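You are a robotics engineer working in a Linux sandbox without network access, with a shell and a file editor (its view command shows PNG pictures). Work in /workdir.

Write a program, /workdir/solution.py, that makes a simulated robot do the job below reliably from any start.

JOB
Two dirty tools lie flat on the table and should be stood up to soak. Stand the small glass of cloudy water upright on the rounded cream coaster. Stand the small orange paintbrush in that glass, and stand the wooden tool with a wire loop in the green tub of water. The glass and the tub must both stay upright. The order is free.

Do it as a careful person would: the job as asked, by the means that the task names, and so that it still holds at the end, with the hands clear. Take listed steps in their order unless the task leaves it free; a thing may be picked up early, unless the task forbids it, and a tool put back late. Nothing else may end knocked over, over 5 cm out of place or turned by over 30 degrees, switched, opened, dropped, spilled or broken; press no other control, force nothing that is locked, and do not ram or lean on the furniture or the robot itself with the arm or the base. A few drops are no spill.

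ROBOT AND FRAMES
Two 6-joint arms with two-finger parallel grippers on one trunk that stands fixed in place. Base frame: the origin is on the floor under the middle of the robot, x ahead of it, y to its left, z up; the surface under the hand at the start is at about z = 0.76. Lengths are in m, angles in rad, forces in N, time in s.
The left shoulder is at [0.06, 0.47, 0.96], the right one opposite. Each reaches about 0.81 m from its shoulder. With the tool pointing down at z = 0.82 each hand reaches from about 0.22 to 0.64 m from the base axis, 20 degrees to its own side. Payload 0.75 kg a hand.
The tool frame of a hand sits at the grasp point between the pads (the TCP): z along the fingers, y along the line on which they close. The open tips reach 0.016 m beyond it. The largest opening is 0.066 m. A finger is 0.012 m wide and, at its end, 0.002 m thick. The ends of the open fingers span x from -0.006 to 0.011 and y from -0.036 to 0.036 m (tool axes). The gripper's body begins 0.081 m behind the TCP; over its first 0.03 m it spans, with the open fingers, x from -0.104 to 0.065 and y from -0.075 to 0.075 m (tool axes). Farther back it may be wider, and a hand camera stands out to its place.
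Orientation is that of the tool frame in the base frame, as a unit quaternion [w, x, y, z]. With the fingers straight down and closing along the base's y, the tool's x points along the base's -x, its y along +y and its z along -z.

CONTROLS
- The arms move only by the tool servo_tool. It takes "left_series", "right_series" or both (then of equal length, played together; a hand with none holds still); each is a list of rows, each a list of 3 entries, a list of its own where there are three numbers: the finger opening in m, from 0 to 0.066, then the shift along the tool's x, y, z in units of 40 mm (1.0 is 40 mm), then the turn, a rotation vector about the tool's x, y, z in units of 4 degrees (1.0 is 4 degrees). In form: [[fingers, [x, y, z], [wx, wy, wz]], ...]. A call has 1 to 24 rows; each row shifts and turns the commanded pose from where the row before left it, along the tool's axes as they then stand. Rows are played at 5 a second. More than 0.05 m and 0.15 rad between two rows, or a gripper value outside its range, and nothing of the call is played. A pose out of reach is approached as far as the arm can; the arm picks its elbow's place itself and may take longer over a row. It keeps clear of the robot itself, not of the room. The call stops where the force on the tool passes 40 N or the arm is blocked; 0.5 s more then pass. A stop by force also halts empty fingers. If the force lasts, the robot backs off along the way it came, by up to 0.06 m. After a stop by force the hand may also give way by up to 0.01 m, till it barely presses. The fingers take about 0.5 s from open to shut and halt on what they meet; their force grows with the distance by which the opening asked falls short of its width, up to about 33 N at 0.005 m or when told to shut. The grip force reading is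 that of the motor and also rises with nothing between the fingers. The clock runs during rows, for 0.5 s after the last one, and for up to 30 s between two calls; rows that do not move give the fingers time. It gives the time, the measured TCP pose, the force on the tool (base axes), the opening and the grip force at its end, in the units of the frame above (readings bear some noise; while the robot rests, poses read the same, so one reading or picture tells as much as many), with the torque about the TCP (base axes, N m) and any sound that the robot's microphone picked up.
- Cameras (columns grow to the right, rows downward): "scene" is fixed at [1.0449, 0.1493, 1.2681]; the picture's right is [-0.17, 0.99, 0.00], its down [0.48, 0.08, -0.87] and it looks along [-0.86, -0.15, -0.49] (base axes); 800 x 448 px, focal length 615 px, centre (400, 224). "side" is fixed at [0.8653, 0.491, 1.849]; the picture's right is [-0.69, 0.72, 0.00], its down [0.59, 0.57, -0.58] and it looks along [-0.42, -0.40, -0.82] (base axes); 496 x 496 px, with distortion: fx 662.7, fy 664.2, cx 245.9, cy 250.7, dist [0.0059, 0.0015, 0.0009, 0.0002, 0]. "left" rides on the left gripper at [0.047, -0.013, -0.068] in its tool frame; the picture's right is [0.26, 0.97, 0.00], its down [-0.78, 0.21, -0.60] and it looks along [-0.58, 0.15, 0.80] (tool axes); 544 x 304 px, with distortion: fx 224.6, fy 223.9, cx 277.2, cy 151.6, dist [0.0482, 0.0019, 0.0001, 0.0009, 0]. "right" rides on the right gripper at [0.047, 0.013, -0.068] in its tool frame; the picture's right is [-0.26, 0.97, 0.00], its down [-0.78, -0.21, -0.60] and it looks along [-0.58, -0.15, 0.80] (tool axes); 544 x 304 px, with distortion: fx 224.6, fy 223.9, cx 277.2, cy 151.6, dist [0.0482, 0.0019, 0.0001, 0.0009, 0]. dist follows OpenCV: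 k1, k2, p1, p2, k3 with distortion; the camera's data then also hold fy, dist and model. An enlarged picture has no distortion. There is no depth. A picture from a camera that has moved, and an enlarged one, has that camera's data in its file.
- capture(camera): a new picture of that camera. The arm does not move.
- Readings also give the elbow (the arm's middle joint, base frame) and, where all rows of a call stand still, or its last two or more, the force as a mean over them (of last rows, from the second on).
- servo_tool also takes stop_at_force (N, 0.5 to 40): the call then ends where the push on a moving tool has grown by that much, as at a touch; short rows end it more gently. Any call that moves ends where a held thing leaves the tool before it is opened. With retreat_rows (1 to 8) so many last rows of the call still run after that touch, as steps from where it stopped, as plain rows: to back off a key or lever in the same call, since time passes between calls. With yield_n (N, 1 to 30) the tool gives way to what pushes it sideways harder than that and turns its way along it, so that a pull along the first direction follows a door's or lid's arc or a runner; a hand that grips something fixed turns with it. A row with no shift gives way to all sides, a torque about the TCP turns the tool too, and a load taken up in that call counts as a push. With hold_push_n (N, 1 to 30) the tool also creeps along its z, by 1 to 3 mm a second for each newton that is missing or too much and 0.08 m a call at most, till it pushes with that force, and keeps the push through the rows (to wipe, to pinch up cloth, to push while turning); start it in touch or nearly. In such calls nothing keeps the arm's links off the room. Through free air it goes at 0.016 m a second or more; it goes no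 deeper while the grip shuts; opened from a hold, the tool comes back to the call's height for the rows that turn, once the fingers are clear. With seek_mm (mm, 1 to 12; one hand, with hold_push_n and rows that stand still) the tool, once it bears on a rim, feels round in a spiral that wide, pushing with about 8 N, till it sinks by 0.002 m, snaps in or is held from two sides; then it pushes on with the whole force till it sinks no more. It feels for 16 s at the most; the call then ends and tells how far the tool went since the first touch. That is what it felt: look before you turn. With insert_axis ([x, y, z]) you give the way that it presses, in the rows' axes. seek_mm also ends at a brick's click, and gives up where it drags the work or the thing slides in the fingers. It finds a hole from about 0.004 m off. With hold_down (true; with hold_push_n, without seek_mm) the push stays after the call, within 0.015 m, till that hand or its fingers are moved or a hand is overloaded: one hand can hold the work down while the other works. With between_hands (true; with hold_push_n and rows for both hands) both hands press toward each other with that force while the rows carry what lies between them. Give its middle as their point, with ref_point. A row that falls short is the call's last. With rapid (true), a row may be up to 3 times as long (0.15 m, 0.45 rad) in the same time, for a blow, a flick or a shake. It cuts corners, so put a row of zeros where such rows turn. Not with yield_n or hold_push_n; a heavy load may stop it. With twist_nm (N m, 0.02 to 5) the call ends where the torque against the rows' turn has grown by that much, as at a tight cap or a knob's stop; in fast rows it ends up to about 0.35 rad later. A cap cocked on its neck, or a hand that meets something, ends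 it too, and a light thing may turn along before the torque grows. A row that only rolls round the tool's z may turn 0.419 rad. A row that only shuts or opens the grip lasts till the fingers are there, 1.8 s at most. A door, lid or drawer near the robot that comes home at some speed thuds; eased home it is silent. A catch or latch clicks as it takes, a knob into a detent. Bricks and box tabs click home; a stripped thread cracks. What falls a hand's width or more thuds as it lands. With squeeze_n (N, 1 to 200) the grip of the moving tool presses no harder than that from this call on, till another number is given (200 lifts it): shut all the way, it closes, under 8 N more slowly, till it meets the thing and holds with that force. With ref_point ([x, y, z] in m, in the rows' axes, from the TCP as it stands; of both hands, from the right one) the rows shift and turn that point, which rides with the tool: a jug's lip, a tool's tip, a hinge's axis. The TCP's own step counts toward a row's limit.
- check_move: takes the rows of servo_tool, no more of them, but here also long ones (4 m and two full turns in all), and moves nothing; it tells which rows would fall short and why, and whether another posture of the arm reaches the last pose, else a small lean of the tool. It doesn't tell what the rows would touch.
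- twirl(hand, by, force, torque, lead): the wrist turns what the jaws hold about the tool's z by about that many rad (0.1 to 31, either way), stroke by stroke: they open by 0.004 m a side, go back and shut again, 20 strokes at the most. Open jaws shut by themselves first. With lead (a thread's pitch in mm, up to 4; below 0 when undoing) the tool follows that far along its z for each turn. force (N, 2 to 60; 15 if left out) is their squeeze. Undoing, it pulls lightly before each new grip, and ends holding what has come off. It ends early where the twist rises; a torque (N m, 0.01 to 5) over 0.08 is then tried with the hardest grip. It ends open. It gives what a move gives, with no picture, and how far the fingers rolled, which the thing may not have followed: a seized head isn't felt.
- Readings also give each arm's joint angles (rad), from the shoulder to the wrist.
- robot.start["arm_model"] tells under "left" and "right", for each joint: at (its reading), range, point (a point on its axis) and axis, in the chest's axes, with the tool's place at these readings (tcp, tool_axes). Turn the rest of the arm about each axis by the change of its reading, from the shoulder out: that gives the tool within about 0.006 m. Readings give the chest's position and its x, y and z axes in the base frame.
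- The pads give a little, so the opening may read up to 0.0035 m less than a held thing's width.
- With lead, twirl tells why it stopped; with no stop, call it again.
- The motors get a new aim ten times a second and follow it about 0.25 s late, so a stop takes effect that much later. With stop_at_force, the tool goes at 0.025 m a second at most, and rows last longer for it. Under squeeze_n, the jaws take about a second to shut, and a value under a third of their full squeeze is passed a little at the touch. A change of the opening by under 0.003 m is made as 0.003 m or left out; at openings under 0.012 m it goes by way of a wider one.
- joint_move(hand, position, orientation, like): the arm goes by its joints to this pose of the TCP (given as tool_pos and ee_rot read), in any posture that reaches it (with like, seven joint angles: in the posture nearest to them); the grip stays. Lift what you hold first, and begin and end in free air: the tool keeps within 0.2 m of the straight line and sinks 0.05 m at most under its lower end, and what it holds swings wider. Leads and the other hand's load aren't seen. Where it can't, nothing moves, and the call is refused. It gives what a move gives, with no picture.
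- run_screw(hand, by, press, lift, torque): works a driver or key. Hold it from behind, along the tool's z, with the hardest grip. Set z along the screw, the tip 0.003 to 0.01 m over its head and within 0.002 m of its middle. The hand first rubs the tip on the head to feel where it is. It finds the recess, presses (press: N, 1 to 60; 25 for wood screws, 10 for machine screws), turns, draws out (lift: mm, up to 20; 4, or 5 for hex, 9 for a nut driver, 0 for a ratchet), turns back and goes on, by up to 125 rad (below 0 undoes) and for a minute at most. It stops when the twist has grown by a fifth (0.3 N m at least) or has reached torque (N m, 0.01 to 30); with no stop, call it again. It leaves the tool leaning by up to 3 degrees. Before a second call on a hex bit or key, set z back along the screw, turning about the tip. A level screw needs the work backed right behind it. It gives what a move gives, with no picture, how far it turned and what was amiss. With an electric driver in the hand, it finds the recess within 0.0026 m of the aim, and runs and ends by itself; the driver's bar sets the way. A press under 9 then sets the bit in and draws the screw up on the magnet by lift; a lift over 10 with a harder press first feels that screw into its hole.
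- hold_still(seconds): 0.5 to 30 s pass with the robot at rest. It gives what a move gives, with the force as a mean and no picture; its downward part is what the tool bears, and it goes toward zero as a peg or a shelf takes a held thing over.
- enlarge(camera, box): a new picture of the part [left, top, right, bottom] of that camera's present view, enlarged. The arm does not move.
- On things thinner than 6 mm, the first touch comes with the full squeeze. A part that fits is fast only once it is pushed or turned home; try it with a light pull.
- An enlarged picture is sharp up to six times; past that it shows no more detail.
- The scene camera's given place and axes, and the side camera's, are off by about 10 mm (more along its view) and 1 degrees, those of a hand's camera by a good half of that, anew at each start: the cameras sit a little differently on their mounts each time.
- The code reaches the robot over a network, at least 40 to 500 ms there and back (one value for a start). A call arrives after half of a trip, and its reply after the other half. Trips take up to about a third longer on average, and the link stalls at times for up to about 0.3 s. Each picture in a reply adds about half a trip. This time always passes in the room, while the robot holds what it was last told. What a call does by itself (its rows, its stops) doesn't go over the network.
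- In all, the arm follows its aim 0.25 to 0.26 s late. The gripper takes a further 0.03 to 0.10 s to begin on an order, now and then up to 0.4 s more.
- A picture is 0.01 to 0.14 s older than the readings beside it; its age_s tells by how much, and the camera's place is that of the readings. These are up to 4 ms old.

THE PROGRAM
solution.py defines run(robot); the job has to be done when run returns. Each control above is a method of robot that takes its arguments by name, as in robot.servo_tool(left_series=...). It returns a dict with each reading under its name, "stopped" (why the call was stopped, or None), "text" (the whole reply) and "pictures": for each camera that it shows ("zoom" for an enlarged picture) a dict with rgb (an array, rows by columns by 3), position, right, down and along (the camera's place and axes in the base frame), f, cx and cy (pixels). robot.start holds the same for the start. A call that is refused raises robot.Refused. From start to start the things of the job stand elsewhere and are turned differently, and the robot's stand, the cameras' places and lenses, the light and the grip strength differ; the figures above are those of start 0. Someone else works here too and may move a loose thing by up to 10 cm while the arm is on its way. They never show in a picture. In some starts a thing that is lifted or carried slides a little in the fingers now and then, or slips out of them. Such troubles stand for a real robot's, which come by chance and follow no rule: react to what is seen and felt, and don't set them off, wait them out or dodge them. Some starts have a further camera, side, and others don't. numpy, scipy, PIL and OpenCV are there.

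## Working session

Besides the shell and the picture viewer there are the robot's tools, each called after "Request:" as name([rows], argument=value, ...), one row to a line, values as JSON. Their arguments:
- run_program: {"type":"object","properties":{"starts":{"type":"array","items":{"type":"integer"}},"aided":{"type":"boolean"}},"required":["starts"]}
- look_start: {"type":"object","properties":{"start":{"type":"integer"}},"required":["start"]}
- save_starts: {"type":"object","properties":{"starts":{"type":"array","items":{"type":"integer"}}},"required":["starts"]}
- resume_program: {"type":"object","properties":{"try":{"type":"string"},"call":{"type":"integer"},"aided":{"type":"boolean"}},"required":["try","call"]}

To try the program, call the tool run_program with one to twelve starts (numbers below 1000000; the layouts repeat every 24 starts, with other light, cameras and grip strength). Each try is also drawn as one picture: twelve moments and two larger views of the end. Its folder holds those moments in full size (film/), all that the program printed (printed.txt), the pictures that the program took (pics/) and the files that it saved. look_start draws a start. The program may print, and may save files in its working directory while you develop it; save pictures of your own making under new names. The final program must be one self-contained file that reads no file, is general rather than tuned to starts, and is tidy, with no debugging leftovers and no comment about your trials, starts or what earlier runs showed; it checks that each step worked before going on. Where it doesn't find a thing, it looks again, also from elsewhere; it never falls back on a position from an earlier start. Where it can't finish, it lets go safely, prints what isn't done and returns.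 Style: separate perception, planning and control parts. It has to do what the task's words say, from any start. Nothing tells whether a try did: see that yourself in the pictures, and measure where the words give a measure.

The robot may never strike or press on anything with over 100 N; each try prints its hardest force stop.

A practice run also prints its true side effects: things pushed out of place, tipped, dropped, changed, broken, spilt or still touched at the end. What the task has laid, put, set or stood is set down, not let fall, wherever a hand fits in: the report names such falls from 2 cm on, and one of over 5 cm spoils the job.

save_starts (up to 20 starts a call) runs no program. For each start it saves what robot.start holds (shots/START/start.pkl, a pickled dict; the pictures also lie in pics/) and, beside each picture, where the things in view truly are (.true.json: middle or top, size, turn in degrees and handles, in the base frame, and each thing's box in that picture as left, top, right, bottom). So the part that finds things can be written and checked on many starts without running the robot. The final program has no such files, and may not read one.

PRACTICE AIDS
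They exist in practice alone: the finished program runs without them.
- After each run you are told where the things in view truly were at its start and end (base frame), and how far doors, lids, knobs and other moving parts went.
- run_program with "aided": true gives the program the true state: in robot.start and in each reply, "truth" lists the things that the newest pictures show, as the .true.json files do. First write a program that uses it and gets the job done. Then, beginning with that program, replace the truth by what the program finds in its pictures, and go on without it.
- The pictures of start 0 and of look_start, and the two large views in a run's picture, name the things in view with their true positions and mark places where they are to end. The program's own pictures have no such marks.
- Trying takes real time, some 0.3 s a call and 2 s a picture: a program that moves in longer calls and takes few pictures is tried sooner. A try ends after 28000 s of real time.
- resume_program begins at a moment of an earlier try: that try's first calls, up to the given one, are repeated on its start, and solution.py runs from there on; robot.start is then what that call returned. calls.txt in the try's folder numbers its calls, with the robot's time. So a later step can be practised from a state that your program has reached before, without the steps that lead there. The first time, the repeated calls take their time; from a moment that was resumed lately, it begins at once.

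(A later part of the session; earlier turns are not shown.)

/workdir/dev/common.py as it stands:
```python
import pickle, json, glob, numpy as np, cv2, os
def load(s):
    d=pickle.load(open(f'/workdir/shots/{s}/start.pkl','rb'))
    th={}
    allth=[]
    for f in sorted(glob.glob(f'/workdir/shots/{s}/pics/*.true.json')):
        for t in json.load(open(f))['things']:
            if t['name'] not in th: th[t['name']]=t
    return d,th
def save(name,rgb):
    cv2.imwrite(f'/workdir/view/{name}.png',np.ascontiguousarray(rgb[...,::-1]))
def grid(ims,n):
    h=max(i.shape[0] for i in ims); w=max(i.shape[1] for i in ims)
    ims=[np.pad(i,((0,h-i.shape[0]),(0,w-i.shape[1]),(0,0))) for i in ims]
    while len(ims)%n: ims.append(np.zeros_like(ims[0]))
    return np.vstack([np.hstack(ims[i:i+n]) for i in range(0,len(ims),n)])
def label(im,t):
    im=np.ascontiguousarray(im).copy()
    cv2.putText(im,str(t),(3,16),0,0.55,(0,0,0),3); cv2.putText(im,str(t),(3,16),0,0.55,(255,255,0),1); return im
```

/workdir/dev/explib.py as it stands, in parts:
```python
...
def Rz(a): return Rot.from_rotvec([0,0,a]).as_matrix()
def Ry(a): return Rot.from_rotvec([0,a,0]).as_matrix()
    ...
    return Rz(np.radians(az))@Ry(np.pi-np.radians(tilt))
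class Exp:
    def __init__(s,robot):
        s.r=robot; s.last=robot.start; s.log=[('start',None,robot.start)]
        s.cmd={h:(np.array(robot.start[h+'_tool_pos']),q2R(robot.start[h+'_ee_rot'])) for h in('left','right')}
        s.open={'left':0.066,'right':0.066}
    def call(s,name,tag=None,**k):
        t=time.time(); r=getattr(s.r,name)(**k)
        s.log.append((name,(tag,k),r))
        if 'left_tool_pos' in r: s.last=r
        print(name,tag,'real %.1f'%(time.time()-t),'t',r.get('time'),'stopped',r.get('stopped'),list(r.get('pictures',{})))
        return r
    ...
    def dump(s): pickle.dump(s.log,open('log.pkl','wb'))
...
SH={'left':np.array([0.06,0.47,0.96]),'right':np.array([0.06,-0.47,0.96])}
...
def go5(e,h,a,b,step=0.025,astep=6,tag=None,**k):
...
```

View /workdir/view/t.png

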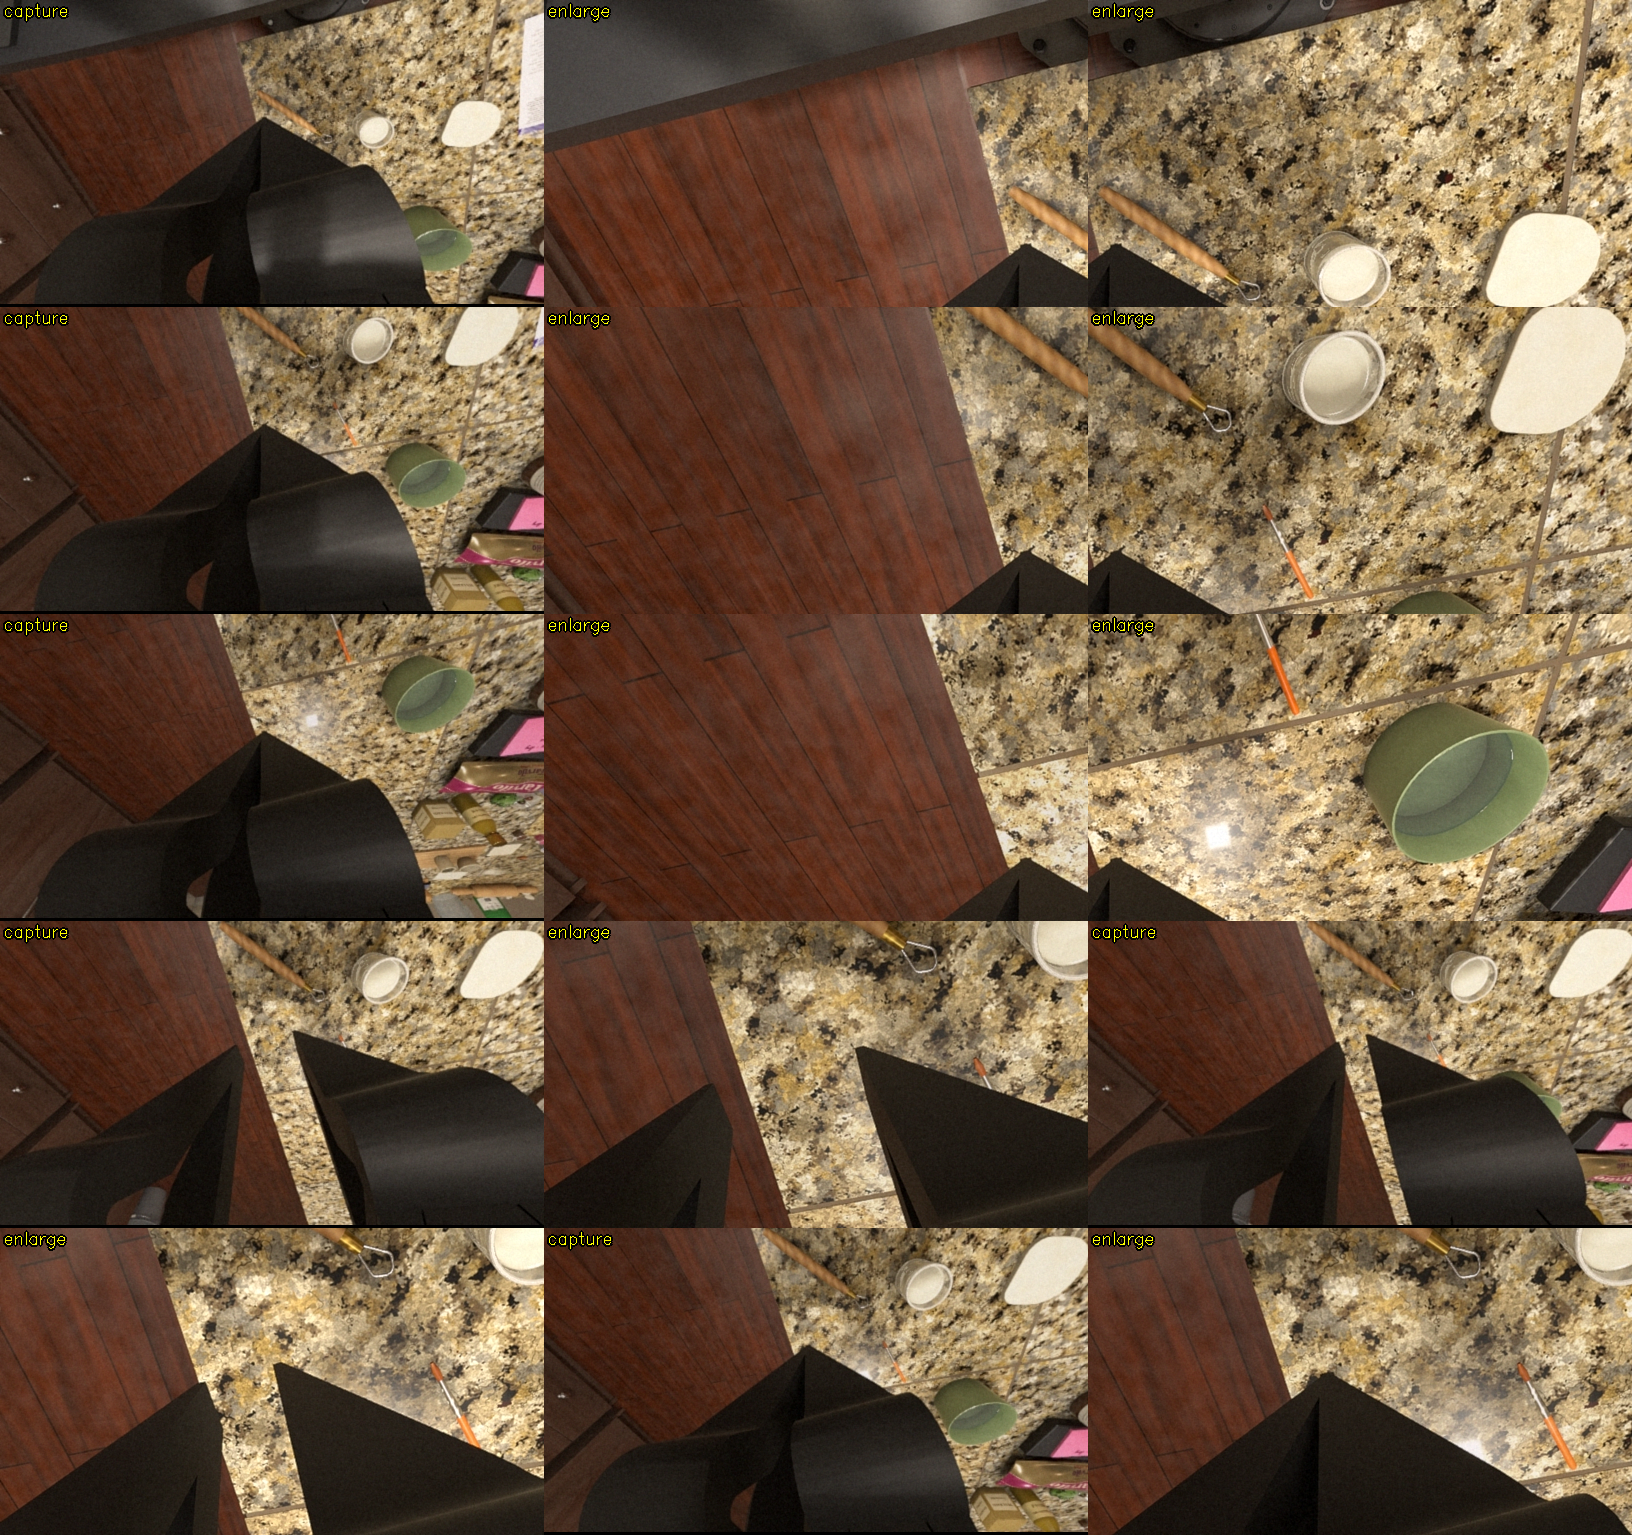

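```bash
cd /workdir; sed -i 's/^        print(name,tag.*/        if r.get("stopped"): print(name,tag,r["stopped"])/; s/^        print(.   .,h,.cmd./        if s.verbose: print("   ",h,"cmd"/; s/^class Exp:/class Exp:\n    verbose=False/' dev/explib.py; cat > dev/e3.py <<'E'
def boxaround(P,p,rad):
    d=np.array(p)-P['position']; z=d@P['along']; u=P['cx']+P['f']*(d@P['right'])/z; v=P['cy']+P['f']*(d@P['down'])/z; r=P['f']*rad/z
    H,W=P['rgb'].shape[:2]
    return [int(max(u-r,0)),int(max(v-r,0)),int(min(u+r,W)),int(min(v+r,H))]
def run(robot):
    e=Exp(robot)
    cur={h:np.r_[e.cmd[h][0],0,0] for h in SH}
    def go(h,b,**k):
        r=go5(e,h,cur[h],b,**k); cur[h]=np.array(b,float); return r
    park={'left':[0.3,0.36,1.1,0,0],'right':[0.3,-0.42,1.1,0,0]}
    for h in SH: go(h,park[h])
    for h,s in(('right',-1),('left',1)):
        for pose in ([0.3,-0.05,0.95,0,0],[0.34,-0.03,0.93,-20*s,0],[0.38,-0.03,0.92,-50*s,-10],[0.40,0.0,0.92,-90*s,0]):
            go(h,pose); e.call('hold_still',seconds=0.5)
            e.call('enlarge',('tips',h),camera=h,box=[172,80,382,200])
            e.call('enlarge',('full',h),camera=h,box=[0,0,544,304])
            e.call('enlarge',('body',h),camera='scene',box=boxaround(robot.start['pictures']['scene'],np.array(pose[:3])+[0,0,0.09],0.14))
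        go(h,[0.35,0,1.02,0,0]); go(h,park[h])
    for box in ([-50,-50,300,200],[100,100,110,110],[100.5,50.2,300.7,150.1]):
        try:
            r=e.call('enlarge',camera='left',box=box); print(r['text'],r['pictures']['zoom']['rgb'].shape,[r['pictures']['zoom'][k] for k in('f','cx','cy')])
        except robot.Refused as x: print('refused',x)
    e.dump()
E
cat dev/explib.py dev/e3.py > solution.py
```

```text
(no output)
```

Request:
run_program(starts=[1])

```text
start 1: the program ran to its end; ended at 62 s after 49 calls; force stops 0; side effects: none; picture: runs/005_start1/film.png
truly, at the start (base frame, m): small glass middle [0.444, -0.017, 0.785], turned -85.0 degrees; round clay coaster middle [0.293, 0.039, 0.764], turned -94.0 degrees; small paintbrush middle [0.446, -0.124, 0.762], turned 72.0 degrees; wire loop tool middle [0.306, -0.051, 0.766], turned -179.0 degrees; clay reclaim tub middle [0.544, 0.066, 0.793], turned 164.0 degrees; clear plastic film middle [0.388, 0.201, 0.773], its own corners [[0.304, 0.271, 0.76], [0.291, 0.151, 0.76], [0.472, 0.131, 0.76], [0.486, 0.248, 0.76]], 99% lying open; clear parts tray middle [0.386, 0.195, 0.769], turned -90.0 degrees; instruction leaflet middle [0.377, 0.189, 0.76], its own corners [[0.288, 0.247, 0.76], [0.308, 0.109, 0.76], [0.466, 0.132, 0.76], [0.446, 0.27, 0.76]], 100% lying open; used paper towel middle [0.344, 0.397, 0.765], its own corners [[0.296, 0.428, 0.763], [0.341, 0.34, 0.765], [0.392, 0.366, 0.763], [0.347, 0.454, 0.764]], 100% lying open; used paper towel middle [0.334, 0.421, 0.77], its own corners [[0.289, 0.483, 0.769], [0.352, 0.345, 0.768], [0.379, 0.359, 0.771], [0.316, 0.497, 0.771]], 90% lying open; lid middle [0.672, 0.209, 0.88], turned -96.0 degrees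; wheel speed dial middle [0.412, 0.481, 0.799], turned to 0.0 degrees (shut 0.0, open 180.0); vase shaping guide middle [0.366, 0.467, 0.767], turned -90.0 degrees; cardboard box middle [0.426, 0.486, 0.801], turned -71.0 degrees; vitamin bottle middle [0.672, 0.209, 0.823], turned -96.0 degrees; bowl shaping guide middle [0.381, 0.482, 0.767], turned -90.0 degrees
truly, at the end (base frame, m): small glass middle [0.444, -0.017, 0.785], turned -85.0 degrees; round clay coaster middle [0.293, 0.039, 0.764], turned -94.0 degrees; small paintbrush middle [0.446, -0.124, 0.762], turned 72.0 degrees; wire loop tool middle [0.306, -0.051, 0.766], turned -179.0 degrees; clay reclaim tub middle [0.544, 0.066, 0.793], turned 164.0 degrees; used paper towel middle [0.334, 0.421, 0.77], its own corners [[0.289, 0.483, 0.769], [0.352, 0.345, 0.768], [0.379, 0.359, 0.771], [0.316, 0.497, 0.771]], 90% lying open; used paper towel middle [0.344, 0.397, 0.765], its own corners [[0.296, 0.428, 0.763], [0.341, 0.34, 0.765], [0.392, 0.366, 0.763], [0.347, 0.454, 0.764]], 100% lying open; smeared foil scrap middle [0.291, 0.529, 0.764], its own corners [[0.269, 0.557, 0.763], [0.275, 0.497, 0.763], [0.313, 0.501, 0.763], [0.307, 0.561, 0.763]], 100% lying open; clear plastic film middle [0.388, 0.201, 0.773], its own corners [[0.304, 0.271, 0.76], [0.291, 0.151, 0.76], [0.472, 0.131, 0.76], [0.486, 0.248, 0.76]], 99% lying open; instruction leaflet middle [0.377, 0.189, 0.76], its own corners [[0.288, 0.247, 0.76], [0.308, 0.109, 0.76], [0.466, 0.132, 0.76], [0.446, 0.27, 0.76]], 100% lying open; clear parts tray middle [0.386, 0.195, 0.769], turned -90.0 degrees; vase shaping guide middle [0.366, 0.467, 0.767], turned -90.0 degrees; bowl shaping guide middle [0.381, 0.482, 0.767], turned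 -90.0 degrees; wheel speed dial middle [0.412, 0.481, 0.799], turned to 0.0 degrees (shut 0.0, open 180.0)
truly, parts that move: wheel speed dial turns from 0 (shut) to 180 (open) degrees: 0 at the start, 0 to 0 on the way, 0 at the end
refused -50 is not a number from 0 to 544
16.29 times; it has an f, cx and cy of its own (307, 544, 3) [3659.4, 3002.8, 894.6]
2.78 times; it has an f, cx and cy of its own (307, 544, 3) [624.8, 478.5, 295.7]
```

```bash
cd /workdir/dev; python3 -c "
from common import *
log=pickle.load(open('../runs/005_start1/log.pkl','rb'))
g=lambda t:[r['pictures']['zoom'] for n,k,r in log if n=='enlarge' and k[0]==t]
ims=[]
for h in ('right','left'):
    ps=g(('tips',h)); m=np.mean([p['rgb'] for p in ps],0); m=(255*(m/255)**0.6).astype(np.uint8); ims.append(cv2.resize(m,None,fx=1.5,fy=1.5)); print(ps[0]['f'],ps[0]['cx'],ps[0]['cy'])
ims+=[(255*(p['rgb']/255)**0.6).astype(np.uint8) for p in (g(('body','right'))[0],g(('body','right'))[3])]
save('t',grid(ims,2))"
```

```text
575.1 272.7 182.9
575.1 272.7 182.9
```

View /workdir/view/t.png

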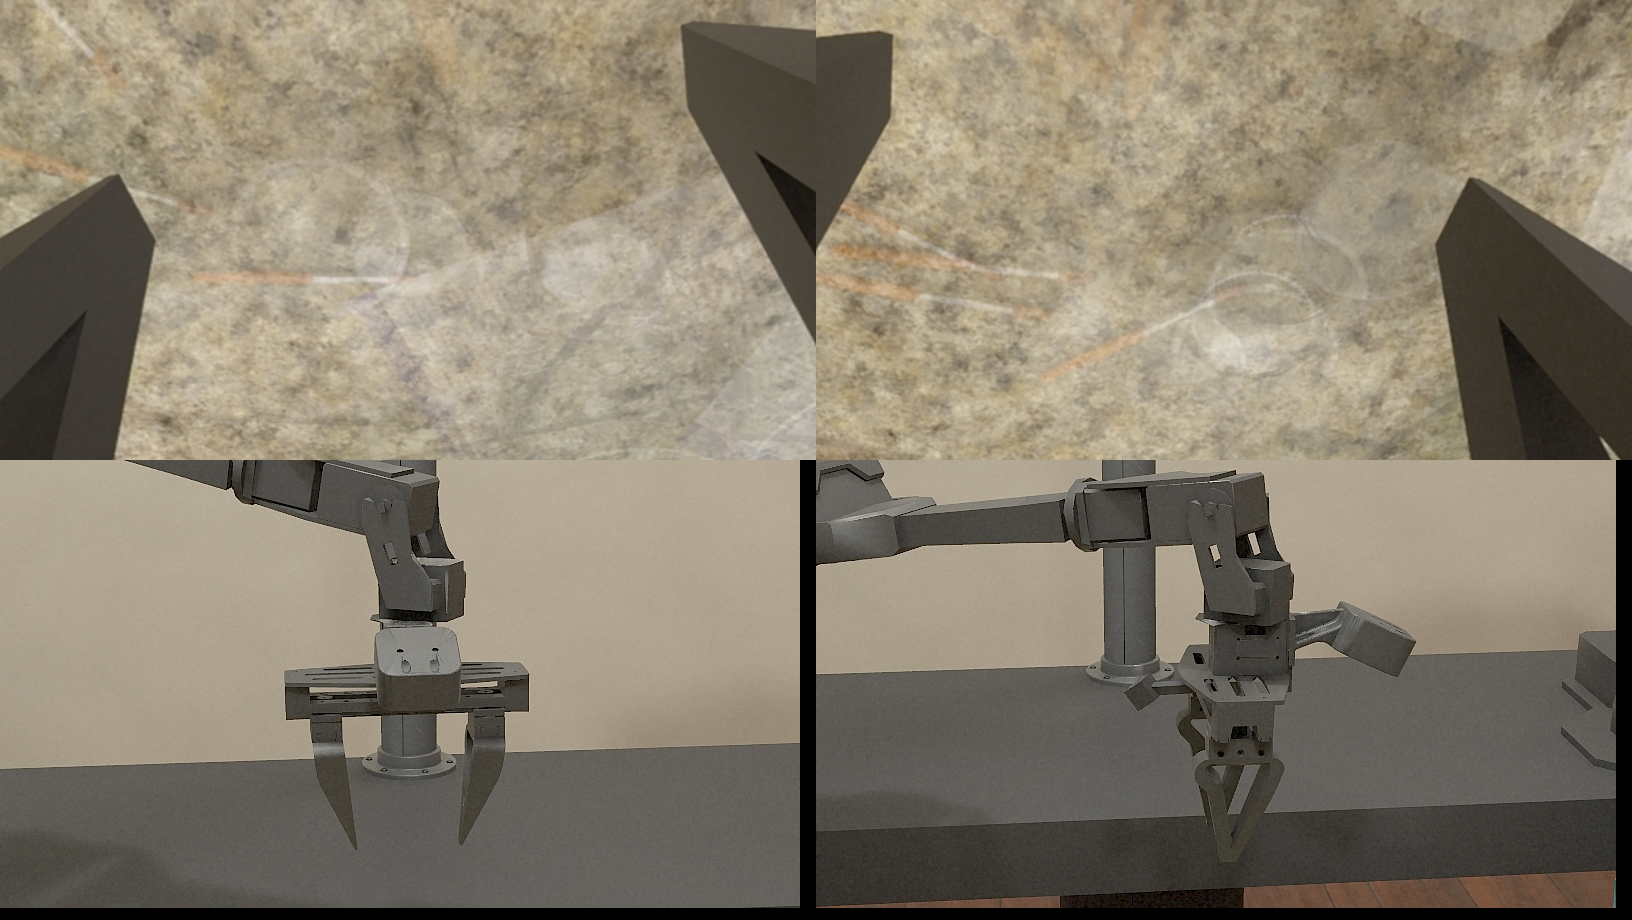

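```bash
mkdir -p /workdir/dev/parts; cd /workdir/dev; cat > parts/10_geometry.py <<'E'
# =============================================================================
# Geometry
# =============================================================================

def rigid(rotation, position):
    """A 4x4 pose from a rotation matrix and a position."""
    pose = np.eye(4)
    pose[:3, :3], pose[:3, 3] = rotation, position
    return pose


def carry(pose, points):
    """Points given in the frame `pose`, expressed in its parent frame."""
    return np.asarray(points) @ pose[:3, :3].T + pose[:3, 3]


def nudged(pose, change):
    """`pose` shifted by change[:3] and turned about its own origin by change[3:]."""
    return rigid(cv2.Rodrigues(np.array(change[3:6], float))[0] @ pose[:3, :3],
                 pose[:3, 3] + change[:3])


def pose_change(old, new):
    """The inverse of `nudged`: the shift and rotation vector from old to new."""
    turn = Rotation.from_matrix(new[:3, :3] @ old[:3, :3].T).as_rotvec()
    return np.r_[new[:3, 3] - old[:3, 3], turn]


def heading(angle):
    """Level unit vectors for angles about the base's z."""
    return np.stack([np.cos(angle), np.sin(angle), np.zeros_like(angle)], -1)


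def wrap(angle):
    return (angle + np.pi) % (2 * np.pi) - np.pi


def ring(radius, height, count):
    return radius * heading(np.arange(count) * 2 * np.pi / count) + [0, 0, height]


def lattice(*axes):
    """Every combination of the values along the given axes, one to a row."""
    return np.stack(np.meshgrid(*axes, indexing="ij"), -1).reshape(-1, len(axes))


class Sheet:
    """A pixel grid laid on a plane in space."""

    def __init__(self, origin, col_axis, row_axis, size, step):
        self.origin, self.step = np.array(origin, float), step
        self.axes = np.array([col_axis, row_axis], float)
        self.size = tuple(int(round(side / step)) for side in size)

    @classmethod
    def level(cls, low, high, z, step):
        """The level rectangle between two corners; columns along x, rows along y."""
        return cls([low[0], low[1], z], [1, 0, 0], [0, 1, 0], np.subtract(high, low)[:2], step)

    def points(self, pixels):
        return self.origin + self.step * np.asarray(pixels) @ self.axes

    def pixels(self, points):
        return (np.asarray(points) - self.origin) @ self.axes.T / self.step

    def grid(self):
        """The place of every pixel, as rows by columns by 3."""
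        return self.points(np.stack(np.meshgrid(*map(np.arange, self.size)), -1))
E
cat > parts/20_pictures.py <<'E'
# =============================================================================
# Perception: pictures and the map of the table top
# =============================================================================

def blur(image, sigma):
    return cv2.GaussianBlur(image, (0, 0), sigma)


def local_mean(image, weight, sigma):
    """A Gaussian mean of `image` that counts each pixel by `weight`."""
    if image.ndim == 3:
        return blur(image * weight[..., None], sigma) / (blur(weight, sigma)[..., None] + 1e-6)
    return blur(image * weight, sigma) / (blur(weight, sigma) + 1e-6)


class Picture:
    """An undistorted picture with its lens."""

    def __init__(self, data):
        self.rgb = np.ascontiguousarray(data["rgb"][..., :3])
        self.lens = np.array([[data["f"], 0, data["cx"] - 0.5],
                              [0, data["f"], data["cy"] - 0.5], [0, 0, 1.0]])

    def pixels(self, points):
        """Where points given in the camera's frame appear."""
        spots = points @ self.lens.T
        return spots[..., :2] / np.maximum(spots[..., 2:], 1e-6)


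class View:
    """All the pictures that one camera took from one place."""

    def __init__(self, camera, pose):
        self.camera = camera
        self.pose = pose            # of the camera: x right, y down, z along
        self.pictures = []

    def local(self, points):
        return (np.asarray(points) - self.pose[:3, 3]) @ self.pose[:3, :3]

    def flatten(self, picture, sheet):
        """A picture as if painted on the sheet: its colours, and its pixels per
        metre there (zero where it shows nothing of the sheet)."""
        to_camera = np.c_[self.pose[:3, :3].T @ sheet.axes.T * sheet.step, self.local(sheet.origin)]
        warp = picture.lens @ to_camera
        flags = cv2.INTER_LINEAR | cv2.WARP_INVERSE_MAP
        cols, rows = (np.arange(n, dtype=np.float32) for n in sheet.size)
        depth = to_camera[2, 0] * cols + to_camera[2, 1] * rows[:, None] + to_camera[2, 2]
        inside = cv2.warpPerspective(np.full(picture.rgb.shape[:2], 255, np.uint8), warp,
                                     sheet.size, flags=flags) == 255
        inside &= depth > 0.02
        detail = np.sqrt(abs(np.linalg.det(warp)) / np.maximum(depth, 0.02) ** 3) / sheet.step
        colours = picture.rgb.astype(np.float32)
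        excess = np.median(detail[inside]) * sheet.step if inside.any() else 0
        if excess > 1.3:
            colours = blur(colours, 0.4 * excess)
        colours = cv2.warpPerspective(colours, warp, sheet.size, flags=flags)
        return colours, (detail * inside).astype(np.float32)

    def speckle(self, sheet):
        """The fine pattern of light and dark on the sheet, free of lighting and
        exposure, and the pixels per metre with which it is seen."""
        pattern = np.zeros(sheet.size[::-1], np.float32)
        best = np.zeros_like(pattern)
        for picture in self.pictures:
            colours, detail = self.flatten(picture, sheet)
            seen = (detail > MIN_DETAIL).astype(np.float32)
            grey = local_mean(colours.mean(2), seen, max(0.0007 / sheet.step, 0.5))
            level = local_mean(grey, seen, 0.004 / sheet.step)
            better = (detail > best) & (seen > 0)
            pattern[better] = np.clip((grey - level) / (level + 40), -0.35, 0.35)[better]
            best[better] = detail[better]
        return pattern, best


def match_speckle(pattern, seen, reference, known, sheet, reach, most=90):
    """Where patches of `pattern` lie in `reference`, no farther off than `reach`.
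    Gives the two sets of places, without those that break the common warp."""
    half, reach = int(round(0.012 / sheet.step)), int(np.ceil(reach / sheet.step))
    box = (2 * half + 1,) * 2
    usable = cv2.erode((seen > 0).astype(np.uint8), np.ones(box), borderValue=0) > 0
    usable &= (cv2.blur(np.abs(pattern), box) > 0.02) & (known > 0)
    stride = max(half * 2 // 3, int(np.sqrt(usable.sum() / most)))
    here, there = [], []
    for row, col in np.argwhere(usable[::stride, ::stride]) * stride:
        top, left = max(row - half - reach, 0), max(col - half - reach, 0)
        window = reference[top:row + half + reach + 1, left:col + half + reach + 1]
        patch = pattern[row - half:row + half + 1, col - half:col + half + 1]
        fit = cv2.matchTemplate(window, patch, cv2.TM_CCOEFF_NORMED)
        _, peak, _, (c, r) = cv2.minMaxLoc(fit)
        if peak > 0.5 and 0 < r < fit.shape[0] - 1 and 0 < c < fit.shape[1] - 1:
            here.append([col, row])
            there.append([left + half + c + summit(*fit[r, c - 1:c + 2]),
                          top + half + r + summit(*fit[r - 1:r + 2, c])])
    if len(here) < MIN_MATCHES:
        return None
    here, there = np.array(here, float), np.array(there, float)
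    _, agree = cv2.findHomography(here, there, cv2.RANSAC, 1.5)
    if agree is None or agree.sum() < MIN_MATCHES:
        return None
    agree = agree.ravel() > 0
    return sheet.points(here[agree]), sheet.points(there[agree])


def summit(before, at, after):
    """How far from the middle one of three samples their parabola peaks."""
    return 0.5 * (after - before) / max(2 * at - before - after, 1e-6)


def on_table(pose, rays):
    """Where rays, given in the frame of the camera at `pose`, meet the table."""
    rays = rays @ pose[:3, :3].T
    return pose[:3, 3] + rays * ((TABLE_Z - pose[2, 3]) / np.minimum(rays[:, 2:], -1e-6))


def ray_errors(pose, rays, points):
    """The angles by which the rays of a camera at `pose` miss the points."""
    local = (points - pose[:3, 3]) @ pose[:3, :3]
    return (local / np.linalg.norm(local, axis=1, keepdims=True)
            - rays / np.linalg.norm(rays, axis=1, keepdims=True)).ravel()
E
cat > parts/00_header.py <<'E'
import cv2
import numpy as np
from scipy.optimize import least_squares
from scipy.spatial.transform import Rotation

TABLE_Z = 0.76
MAP_LOW, MAP_HIGH = np.array([0.14, -0.44]), np.array([0.86, 0.44])
MIN_DETAIL = 250
MIN_MATCHES = 10
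E
cat > lib.py <<'E'
import glob
exec(''.join(open(f).read()+'\n\n' for f in sorted(glob.glob('/workdir/dev/parts/*.py'))))
from common import *
def pose_of(P): 
    R=np.array([P['right'],P['down'],P['along']]).T
    return rigid(Rotation.from_matrix(R).as_matrix(),P['position'])
def undist(P):
    if 'dist' not in P: return P
    K=np.array([[P['f'],0,P['cx']-.5],[0,P['fy'],P['cy']-.5],[0,0,1]]); f=P['f']*1.03
    K2=np.array([[f,0,P['cx']-.5],[0,f,P['cy']-.5],[0,0,1]])
    return dict(P,rgb=cv2.undistort(P['rgb'],K,np.array(P['dist']),None,K2),f=f)
def tool_of(r,h):
    q=r[h+'_ee_rot']; return rigid(Rotation.from_quat(q[1:]+q[:1]).as_matrix(),r[h+'_tool_pos'])
E
cat > a2.py <<'E'
from lib import *
import time,sys
np.set_printoptions(precision=1,suppress=True,linewidth=150)
def views_of(s):
    log=pickle.load(open(f'../runs/004_start{s}/log.pkl','rb')); vs=[]; last=None; new=True
    for n,k,r in log:
        if 'left_tool_pos' in r: last=r; new=True
        if n in('capture','enlarge') and k[0][0] in('static','survey','rand'):
            P=list(r['pictures'].values())[0]; cam=k[0][1]
            if new or vs[-1].camera!=cam:
                v=View(cam,pose_of(P)); v.kind=k[0][0]; v.read=v.pose.copy(); vs.append(v); new=False
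                v.tool=tool_of(last,cam) if cam in('left','right') else v.pose.copy()
                v.q=np.array(last[cam+'_joint angles']) if cam in('left','right') else None
            vs[-1].pictures.append(Picture(undist(P)))
    return vs
def adjust(vs,step,reach):
    sheet=Sheet.level(MAP_LOW,MAP_HIGH,TABLE_Z,step); fl=[v.speckle(sheet) for v in vs]; links=[]
    for i in range(len(vs)):
        for j in range(i):
            m=match_speckle(*fl[i],*fl[j],sheet,reach)
            if m: links.append((i,j,vs[i].local(m[0]),vs[j].local(m[1])))
    print(len(links),[(i,j,len(a)) for i,j,a,b in links])
    def poses(x): return [nudged(v.tool,d)@np.linalg.inv(v.tool)@v.read for v,d in zip(vs,x.reshape(-1,6))]
    sig=np.concatenate([[0.008]*3+[0.05]*3 if v.q is not None else [0.012]*3+[0.015]*3 for v in vs])
    def res(x):
        T=poses(x); out=[x/sig]
        for i,j,a,b in links:
            out+=[ray_errors(T[i],a,on_table(T[j],b))/0.002,ray_errors(T[j],b,on_table(T[i],a))/0.002]
        return np.concatenate(out)
    r=least_squares(res,np.zeros(6*len(vs)),x_scale=sig,loss='soft_l1',max_nfev=15)
    for v,T in zip(vs,poses(r.x)): v.pose=T
    print('rms mrad',2*np.std(r.fun))
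    return sheet,fl
def locate(v,sheet,ref,known):
    for reach in (0.04,0.006,0.003):
        m=match_speckle(*v.speckle(sheet),ref,known,sheet,reach)
        if not m: return 0
        rays=v.local(m[0]); T=v.pose
        r=least_squares(lambda x:ray_errors(nudged(T,x),rays,m[1])/0.002,np.zeros(6),loss='soft_l1',x_scale=0.01)
        v.pose=nudged(T,r.x)
    return len(rays),round(2*np.std(r.fun),2)
if __name__=='__main__':
  for s in map(int,sys.argv[1:]):
    al=views_of(s); vs=[v for v in al if v.kind!='rand']; t=time.time()
    adjust(vs,0.002,0.06); print(time.time()-t); sheet,fl=adjust(vs,0.001,0.005); print(time.time()-t)
    fl=[v.speckle(sheet) for v in vs]; W=sum(np.minimum(d,1500)**2 for p,d in fl); ref=sum(p*np.minimum(d,1500)**2 for p,d in fl)/(W+1e-6)
    save('map',np.dstack([np.clip(128+ref*400,0,255).astype(np.uint8)]*3))
    for v in al:
        n=locate(v,sheet,ref,W) if v.kind=='rand' else ''
        v.true=v.pose@np.linalg.inv(v.read)@v.tool; d=pose_change(v.tool,v.true); v.ok=n!=0
        if len(sys.argv)==2: print(v.kind,v.camera,n,d[:3]*1e3,np.degrees(d[3:]),'toolframe',np.degrees(d[3:]@v.tool[:3,:3]), v.q)
    pickle.dump([(v.camera,v.q,v.tool,v.true) for v in al if v.ok and v.q is not None],open(f'kin{s}.pkl','wb'))
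E
python3 a2.py 2
```

```text
27 [(1, 0, 66), (2, 0, 58), (2, 1, 55), (3, 0, 59), (3, 1, 57), (3, 2, 35), (4, 0, 62), (4, 1, 65), (4, 2, 16), (4, 3, 31), (5, 0, 50), (5, 1, 53), (5, 2, 32), (5, 3, 31), (5, 4, 26), (6, 0, 54), (6, 1, 63), (6, 2, 23), (6, 3, 37), (6, 4, 39), (6, 5, 25), (7, 0, 42), (7, 1, 61), (7, 2, 19), (7, 3, 22), (7, 4, 37), (7, 6, 28)]
rms mrad 0.8719331338109308
1.2903940677642822
27 [(1, 0, 72), (2, 0, 50), (2, 1, 44), (3, 0, 53), (3, 1, 51), (3, 2, 30), (4, 0, 63), (4, 1, 58), (4, 2, 15), (4, 3, 24), (5, 0, 44), (5, 1, 59), (5, 2, 34), (5, 3, 24), (5, 4, 24), (6, 0, 55), (6, 1, 62), (6, 2, 22), (6, 3, 35), (6, 4, 35), (6, 5, 19), (7, 0, 50), (7, 1, 68), (7, 2, 22), (7, 3, 22), (7, 4, 39), (7, 6, 29)]
rms mrad 0.3673762767979816
3.2382686138153076
static scene  [  7.6 -20.9   3.2] [-0.1  0.2 -0.1] toolframe [-0.   0.1  0.2] None
static side  [-2.7 -1.7 -3. ] [0.5 0.6 0.2] toolframe [ 0.6  0.1 -0.6] None
survey right  [-1.8 -0.7  3.3] [1.4 0.6 2.7] toolframe [-0.8  0.6 -3. ] [0.9 0.2 0.  1.4 0.2 1.7 0.9]
survey right  [-2.6  0.2  3.2] [1.1 0.5 2.9] toolframe [-0.8  0.5 -3. ] [0.8 0.3 0.  1.2 0.1 1.6 0.8]
survey right  [-3.4  0.7  2. ] [0.5 0.4 3. ] toolframe [-0.9  0.5 -2.9] [ 0.8  0.4  0.   1.1 -0.1  1.5  0.8]
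rand right (51, np.float64(0.61)) [-1.7 -8.5  3.2] [-0.2  1.3  2.7] toolframe [-0.5 -0.3 -2.9] [ 0.8  0.6  0.   1.1 -0.3  1.5 -1.2]
rand right (26, np.float64(0.25)) [1.  2.8 3.3] [1.3 0.  2.9] toolframe [-0.7  0.7 -3. ] [0.6 0.8 0.  0.9 0.1 1.5 1.2]
rand right (58, np.float64(0.34)) [  1.3 -10.7   0.9] [ 0.7 -0.4  2.7] toolframe [-0.4 -0.2 -2.8] [ 0.7  0.3  0.   1.7  0.5  1.2 -1.8]
rand right (53, np.float64(0.25)) [-2.2  1.3  0.1] [-0.4  0.9  2.7] toolframe [-0.6  0.7 -2.8] [ 1.   0.4  0.   1.5 -0.5  1.2  1.6]
rand right (46, np.float64(0.38)) [-2.6 -9.5  2.4] [0.1 0.8 2.7] toolframe [-0.7 -0.2 -2.8] [ 0.9  0.2  0.   1.8 -0.   1.1 -0.8]
rand right (39, np.float64(0.46)) [-0.5  1.2  1.8] [0.8 0.4 2.9] toolframe [-0.8  0.8 -2.8] [ 0.8  0.3  0.   1.5 -0.1  1.2  1.3]
rand right (25, np.float64(0.14)) [1.2 2.1 1.5] [0.4 0.6 2.8] toolframe [-0.5  0.6 -2.8] [ 0.8  0.3  0.   1.7 -0.3  1.2  1.8]
rand right (49, np.float64(0.28)) [ 2.1 -9.6  1.6] [ 0.4 -0.1  2.8] toolframe [-0.3 -0.2 -2.8] [ 0.6  0.5  0.   1.4  0.2  1.4 -2. ]
rand right (50, np.float64(0.38)) [-5.3 -2.   2. ] [0.3 0.5 2.9] toolframe [-0.9  0.3 -2.8] [ 0.8  0.3  0.   1.6 -0.1  1.1  0.5]
rand right (78, np.float64(0.32)) [-5.3 -6.1 -0.6] [-0.6 -0.8  2.4] toolframe [-0.8  0.1 -2.5] [ 0.7  0.3  0.   1.8  0.4  0.4 -0.6]
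rand right (39, np.float64(0.34)) [-4.8 -1.3  3.1] [1.  0.7 2.8] toolframe [-0.9  0.2 -2.9] [0.6 0.6 0.  1.2 0.  1.4 0.1]
rand right (54, np.float64(0.45)) [-5.9 -6.3  1.6] [-0.   0.1  2.8] toolframe [-0.9  0.1 -2.7] [ 0.9  0.5  0.   1.3  0.   1.  -0.1]
rand right (41, np.float64(0.55)) [-2.9 -9.4  2.1] [0.2 0.2 2.9] toolframe [-0.7 -0.2 -2.8] [ 0.8  0.5  0.   1.3  0.2  1.2 -1. ]
rand right (52, np.float64(0.35)) [-2.5  0.6  2.3] [0.4 0.5 3. ] toolframe [-0.7  0.6 -2.9] [ 1.1  0.9  0.   0.6 -0.2  1.6  1.4]
survey left  [  1.4   1.7 -11.4] [ 0.8 -2.  -1.8] toolframe [-1.2 -2.   1.5] [1.  0.4 0.  1.2 0.2 1.7 1. ]
survey left  [  1.7   1.9 -11.2] [ 1.2 -1.9 -1.6] toolframe [-1.3 -1.9  1.4] [0.9 0.5 0.  0.9 0.1 1.7 0.9]
survey left  [ 2.8  1.7 -9.5] [ 1.6 -1.9 -1.3] toolframe [-1.4 -1.9  1.5] [ 0.8  0.7  0.   0.7 -0.1  1.7  0.8]
rand left (57, np.float64(0.43)) [ 7.1 -3.9 -5.3] [ 1.7 -2.3 -1.8] toolframe [-1.  -1.4  2.9] [ 1.   0.7  0.   1.  -0.4  0.9  0.8]
rand left (66, np.float64(0.62)) [ -3.3  -9.2 -12. ] [ 1.4 -0.6 -1.8] toolframe [1.4 1.2 1.5] [ 0.6  0.8  0.   0.7  0.3  1.7 -1.9]
rand left (57, np.float64(0.53)) [ -5.    0.4 -12.6] [ 1.7 -1.9 -2.3] toolframe [-0.6 -2.6  2.2] [0.7 0.6 0.  1.2 0.2 1.4 1.4]
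rand left (49, np.float64(0.48)) [ 5.6 -0.8 -3.8] [ 2.4 -1.7 -2.2] toolframe [-0.3 -2.2  2.9] [ 0.8  0.6  0.   1.4 -0.7  0.9  1.4]
rand left (57, np.float64(0.46)) [  3.   -9.  -10.5] [ 1.6 -1.6 -2.5] toolframe [-0.6  0.8  3.2] [ 0.7  0.5  0.   1.4  0.3  0.8 -0.7]
rand left (59, np.float64(0.46)) [ 4.8 -8.2 -9.9] [ 1.6 -1.9 -1.8] toolframe [-1.3  0.6  2.7] [ 0.8  0.9  0.   0.7  0.2  1.1 -0.4]
rand left (52, np.float64(0.52)) [ 2.9  1.3 -7.9] [ 2.1 -1.7 -2.2] toolframe [-1.  -2.1  2.5] [ 0.8  0.7  0.   1.1 -0.3  1.2  1.1]
rand left (51, np.float64(0.5)) [ -6.3  -0.8 -13.2] [ 1.7 -1.9 -2.5] toolframe [-0.3 -2.6  2.5] [0.7 0.6 0.  1.3 0.3 1.3 1.6]
rand left (48, np.float64(0.41)) [  2.2 -12.5  -8.4] [ 0.9 -2.1 -3. ] toolframe [0.3 0.  3.7] [ 0.9  0.3  0.   1.9  0.5  0.3 -0.7]
rand left (56, np.float64(0.5)) [ -2.1 -11.5 -11.8] [ 1.2 -1.2 -2.6] toolframe [0.7 1.5 2.6] [ 0.6  0.5  0.   1.4  0.5  1.2 -1.5]
rand left (53, np.float64(0.55)) [  4.8  -1.8 -10.6] [ 0.8 -1.4 -2.6] toolframe [-1.8 -0.4  2.5] [0.9 0.3 0.  1.6 0.  1.3 0.1]
rand left (57, np.float64(0.53)) [ 5.4 -5.4 -9.6] [ 1.6 -1.8 -2.2] toolframe [-1.4 -0.1  3. ] [ 0.8  0.5  0.   1.3  0.   0.9 -0. ]
rand left (53, np.float64(0.5)) [-1.   1.1 -9. ] [ 1.6 -2.  -2.1] toolframe [ 1.  -2.5  2. ] [ 1.1  0.6  0.   1.1 -0.1  1.5  2.1]
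rand left (48, np.float64(0.36)) [ 6.5 -1.5 -2.5] [ 2.1 -1.8 -2.2] toolframe [ 0.  -2.3  2.7] [ 1.   0.5  0.   1.5 -0.8  1.   1.6]
```

View /workdir/view/map.png

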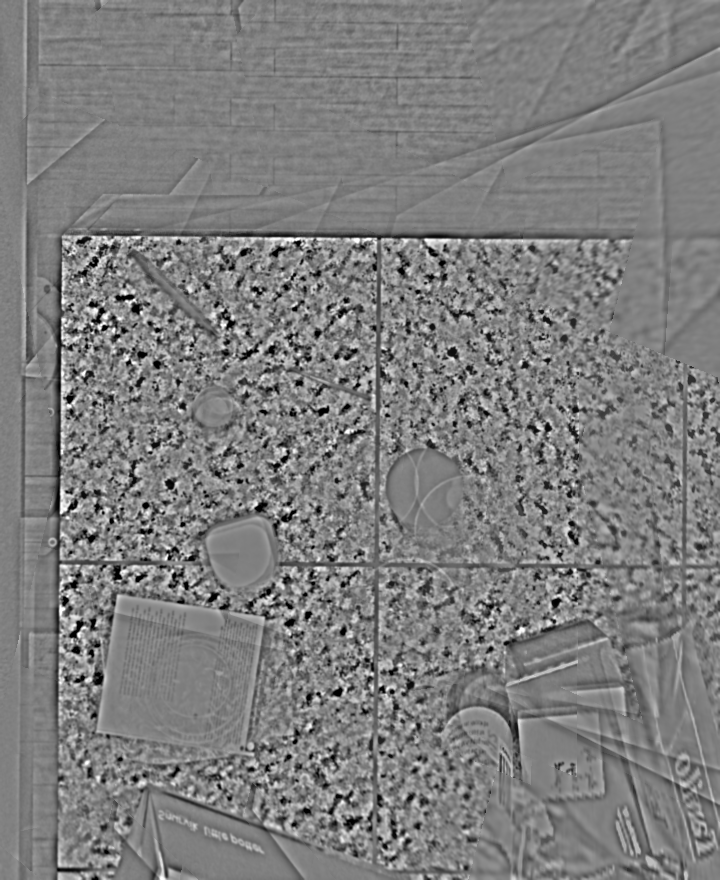

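```bash
cd /workdir/dev; python3 a2.py 0 4 | grep -v "^2[0-9] \[" ; cat > a3.py <<'E'
from lib import *
from explib import Rz,Ry,SH
np.set_printoptions(precision=1,suppress=True,linewidth=170)
def fk(h,q):
    s=1 if h=='right' else -1
    B=Rz(s*q[0]); F=B@Ry(q[1]+q[3]); R=F@Rz(s*q[4])@Ry(q[5])@Rz(s*q[6])
    return rigid(R,SH[h]+B@Ry(q[1]+0.1974)@[0,0,0.30594]+F@[0,0,0.3]+R@[0,0,0.2])
def chain(h,q):
    s=1 if h=='right' else -1
    B=Rz(s*q[0]); F=B@Ry(q[1]+q[3]); W=F@Rz(s*q[4]); R=W@Ry(q[5])@Rz(s*q[6])
    e=SH[h]+B@Ry(q[1]+0.1974)@[0,0,0.30594]; w=e+F@[0,0,0.3]
    pts=[SH[h],SH[h],SH[h],e,e,w,w]; ax=[s*B[:,2],B[:,1],0*B[:,1],B[:,1],s*F[:,2],W[:,1],s*R[:,2]]
    m=[(0.8,(SH[h]+e)/2),(0.9,(e+w)/2),(0.9,w+R@[-0.015,0,0.08])]
    first=[0,0,0,1,1,2,2]
    return np.array([sum(np.cross(c-pts[j],[0,0,-9.8*mm])@ax[j] for mm,c in m[first[j]:]) for j in range(7)])
for s in (0,2,4):
  D=pickle.load(open(f'kin{s}.pkl','rb'))
  for h in('right','left'):
    d=[x for x in D if x[0]==h]; J=[0,1,3,4,5,6]
    tau=[chain(h,x[1]) for x in d]
    for mode in (0,1):
      def res(x):
        out=[]
        for (_,q,tool,true),t in zip(d,tau):
            dq=np.zeros(7); dq[J]=x[:6]
            if mode: dq[J[1:]]+=x[15:20]*np.tanh(t[J[1:]]/0.08)+np.r_[x[20:24],0]*t[J[1:]]
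            T=fk(h,q+dq)@np.linalg.inv(fk(h,q))@tool@nudged(np.eye(4),x[6:12]); T[:3,3]+=x[12:15]
            out.append(pose_change(T,true)/([0.001]*3+[0.003]*3))
        return np.r_[np.concatenate(out),x/([0.03]*6+[0.005]*3+[0.01]*3+[0.004]*3+[0.02]*5+[0.003,0.005,0.03,0.03])]
      r=least_squares(res,np.zeros(24),x_scale=0.01); e=r.fun[:-24].reshape(-1,6)*([1]*3+[0.17]*3)
      print(s,h,len(d),mode,'rms',e.std(0),'dq',np.degrees(r.x[:6]),'mount',r.x[6:9]*1e3,np.degrees(r.x[9:12]),r.x[12:15]*1e3,np.degrees(r.x[15:]) if mode else '')
E
python3 a3.py
```

```text
rms mrad 1.316414310931146
1.1814360618591309
rms mrad 0.3892947212979186
3.1060681343078613
rms mrad 6.043466772531187
1.047947645187378
rms mrad 0.4625602478288146
2.7563929557800293
0 right 17 0 rms [0.2 0.2 0.3 0.  0.  0. ] dq [-0.   0.3 -0.3 -0.1 -0.3  0.2] mount [ 6.9  2.7 -4.8] [-0.6  0.3  0. ] [-1.7 -3.   0.2] 
0 right 17 1 rms [0.2 0.2 0.3 0.  0.  0. ] dq [-0.   0.2 -0.1 -0.1 -0.3  0.2] mount [ 6.8  2.7 -4.7] [-0.6  0.3  0. ] [-1.6 -3.   0.3] [ 0.1 -0.   0.  -0.  -0.   0.  -0.   0.   0.2]
0 left 17 0 rms [0.2 0.2 0.1 0.1 0.  0. ] dq [ 0.6  0.3 -0.5 -1.5  1.6 -0. ] mount [-1.1 -0.2  0.7] [0.  0.2 0. ] [ 4.9 -3.7 -1.3] 
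0 left 17 1 rms [0.2 0.2 0.1 0.  0.  0. ] dq [ 0.5  0.2 -0.2 -1.5  1.6 -0. ] mount [-1.1 -0.2  0.8] [0.  0.2 0. ] [ 4.8 -3.8 -1. ] [ 0.1 -0.1  0.  -0.   0.   0.  -0.1  0.   0.2]
2 right 17 0 rms [0.3 0.2 0.2 0.1 0.  0. ] dq [ 0.2 -0.3  0.3  0.5 -0.1 -2.5] mount [ 3.6  4.5 -3. ] [-0.5  0.2 -0.3] [ 3.8 -5.9 -0.9] 
2 right 17 1 rms [0.3 0.2 0.2 0.1 0.  0. ] dq [ 0.2 -0.2  0.2  0.5 -0.1 -2.5] mount [ 3.6  4.5 -2.9] [-0.5  0.2 -0.3] [ 3.8 -5.9 -0.8] [-0.1  0.1  0.  -0.   0.   0.   0.   0.   0.1]
2 left 17 0 rms [0.3 0.3 0.2 0.1 0.1 0. ] dq [ 0.3  0.  -0.2 -2.1  0.5 -1.3] mount [-2.3  4.7  9.1] [ 0.2 -0.5  0.2] [-3.1 -7.  -2.6] 
2 left 17 1 rms [0.3 0.3 0.2 0.1 0.1 0. ] dq [ 0.3 -0.1 -0.  -2.1  0.5 -1.3] mount [-2.3  4.7  9.1] [ 0.2 -0.5  0.2] [-3.  -7.2 -2.7] [-0.1 -0.  -0.   0.   0.1  0.  -0.   0.1  0. ]
4 right 17 0 rms [0.4 0.5 0.5 0.1 0.1 0. ] dq [-0.3 -0.1  0.4  0.1  0.3 -1.4] mount [-3.6 -0.3  5.7] [ 0.2  0.4 -0.2] [0.3 0.5 3. ] 
4 right 17 1 rms [0.3 0.5 0.5 0.1 0.1 0. ] dq [-0.3 -0.   0.6  0.1  0.3 -1.4] mount [-3.6 -0.3  5.7] [ 0.3  0.5 -0.2] [0.1 0.5 2.9] [-0.   0.3 -0.  -0.  -0.   0.  -0.1  0.   0.1]
4 left 17 0 rms [0.3 0.3 0.4 0.1 0.  0. ] dq [ 0.1  0.1 -0.   0.7  2.4 -0.8] mount [ 3.4 -6.  -3.1] [-0.1  0.1  0.1] [8.7 4.6 0.4] 
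4 left 17 1 rms [0.3 0.2 0.4 0.1 0.  0. ] dq [ 0.1  0.1  0.2  0.7  2.4 -0.8] mount [ 3.5 -6.  -3.1] [-0.1  0.1  0.1] [8.6 4.9 0.6] [ 0.1  0.1  0.  -0.  -0.1 -0.  -0.1 -0.1  0. ]
```

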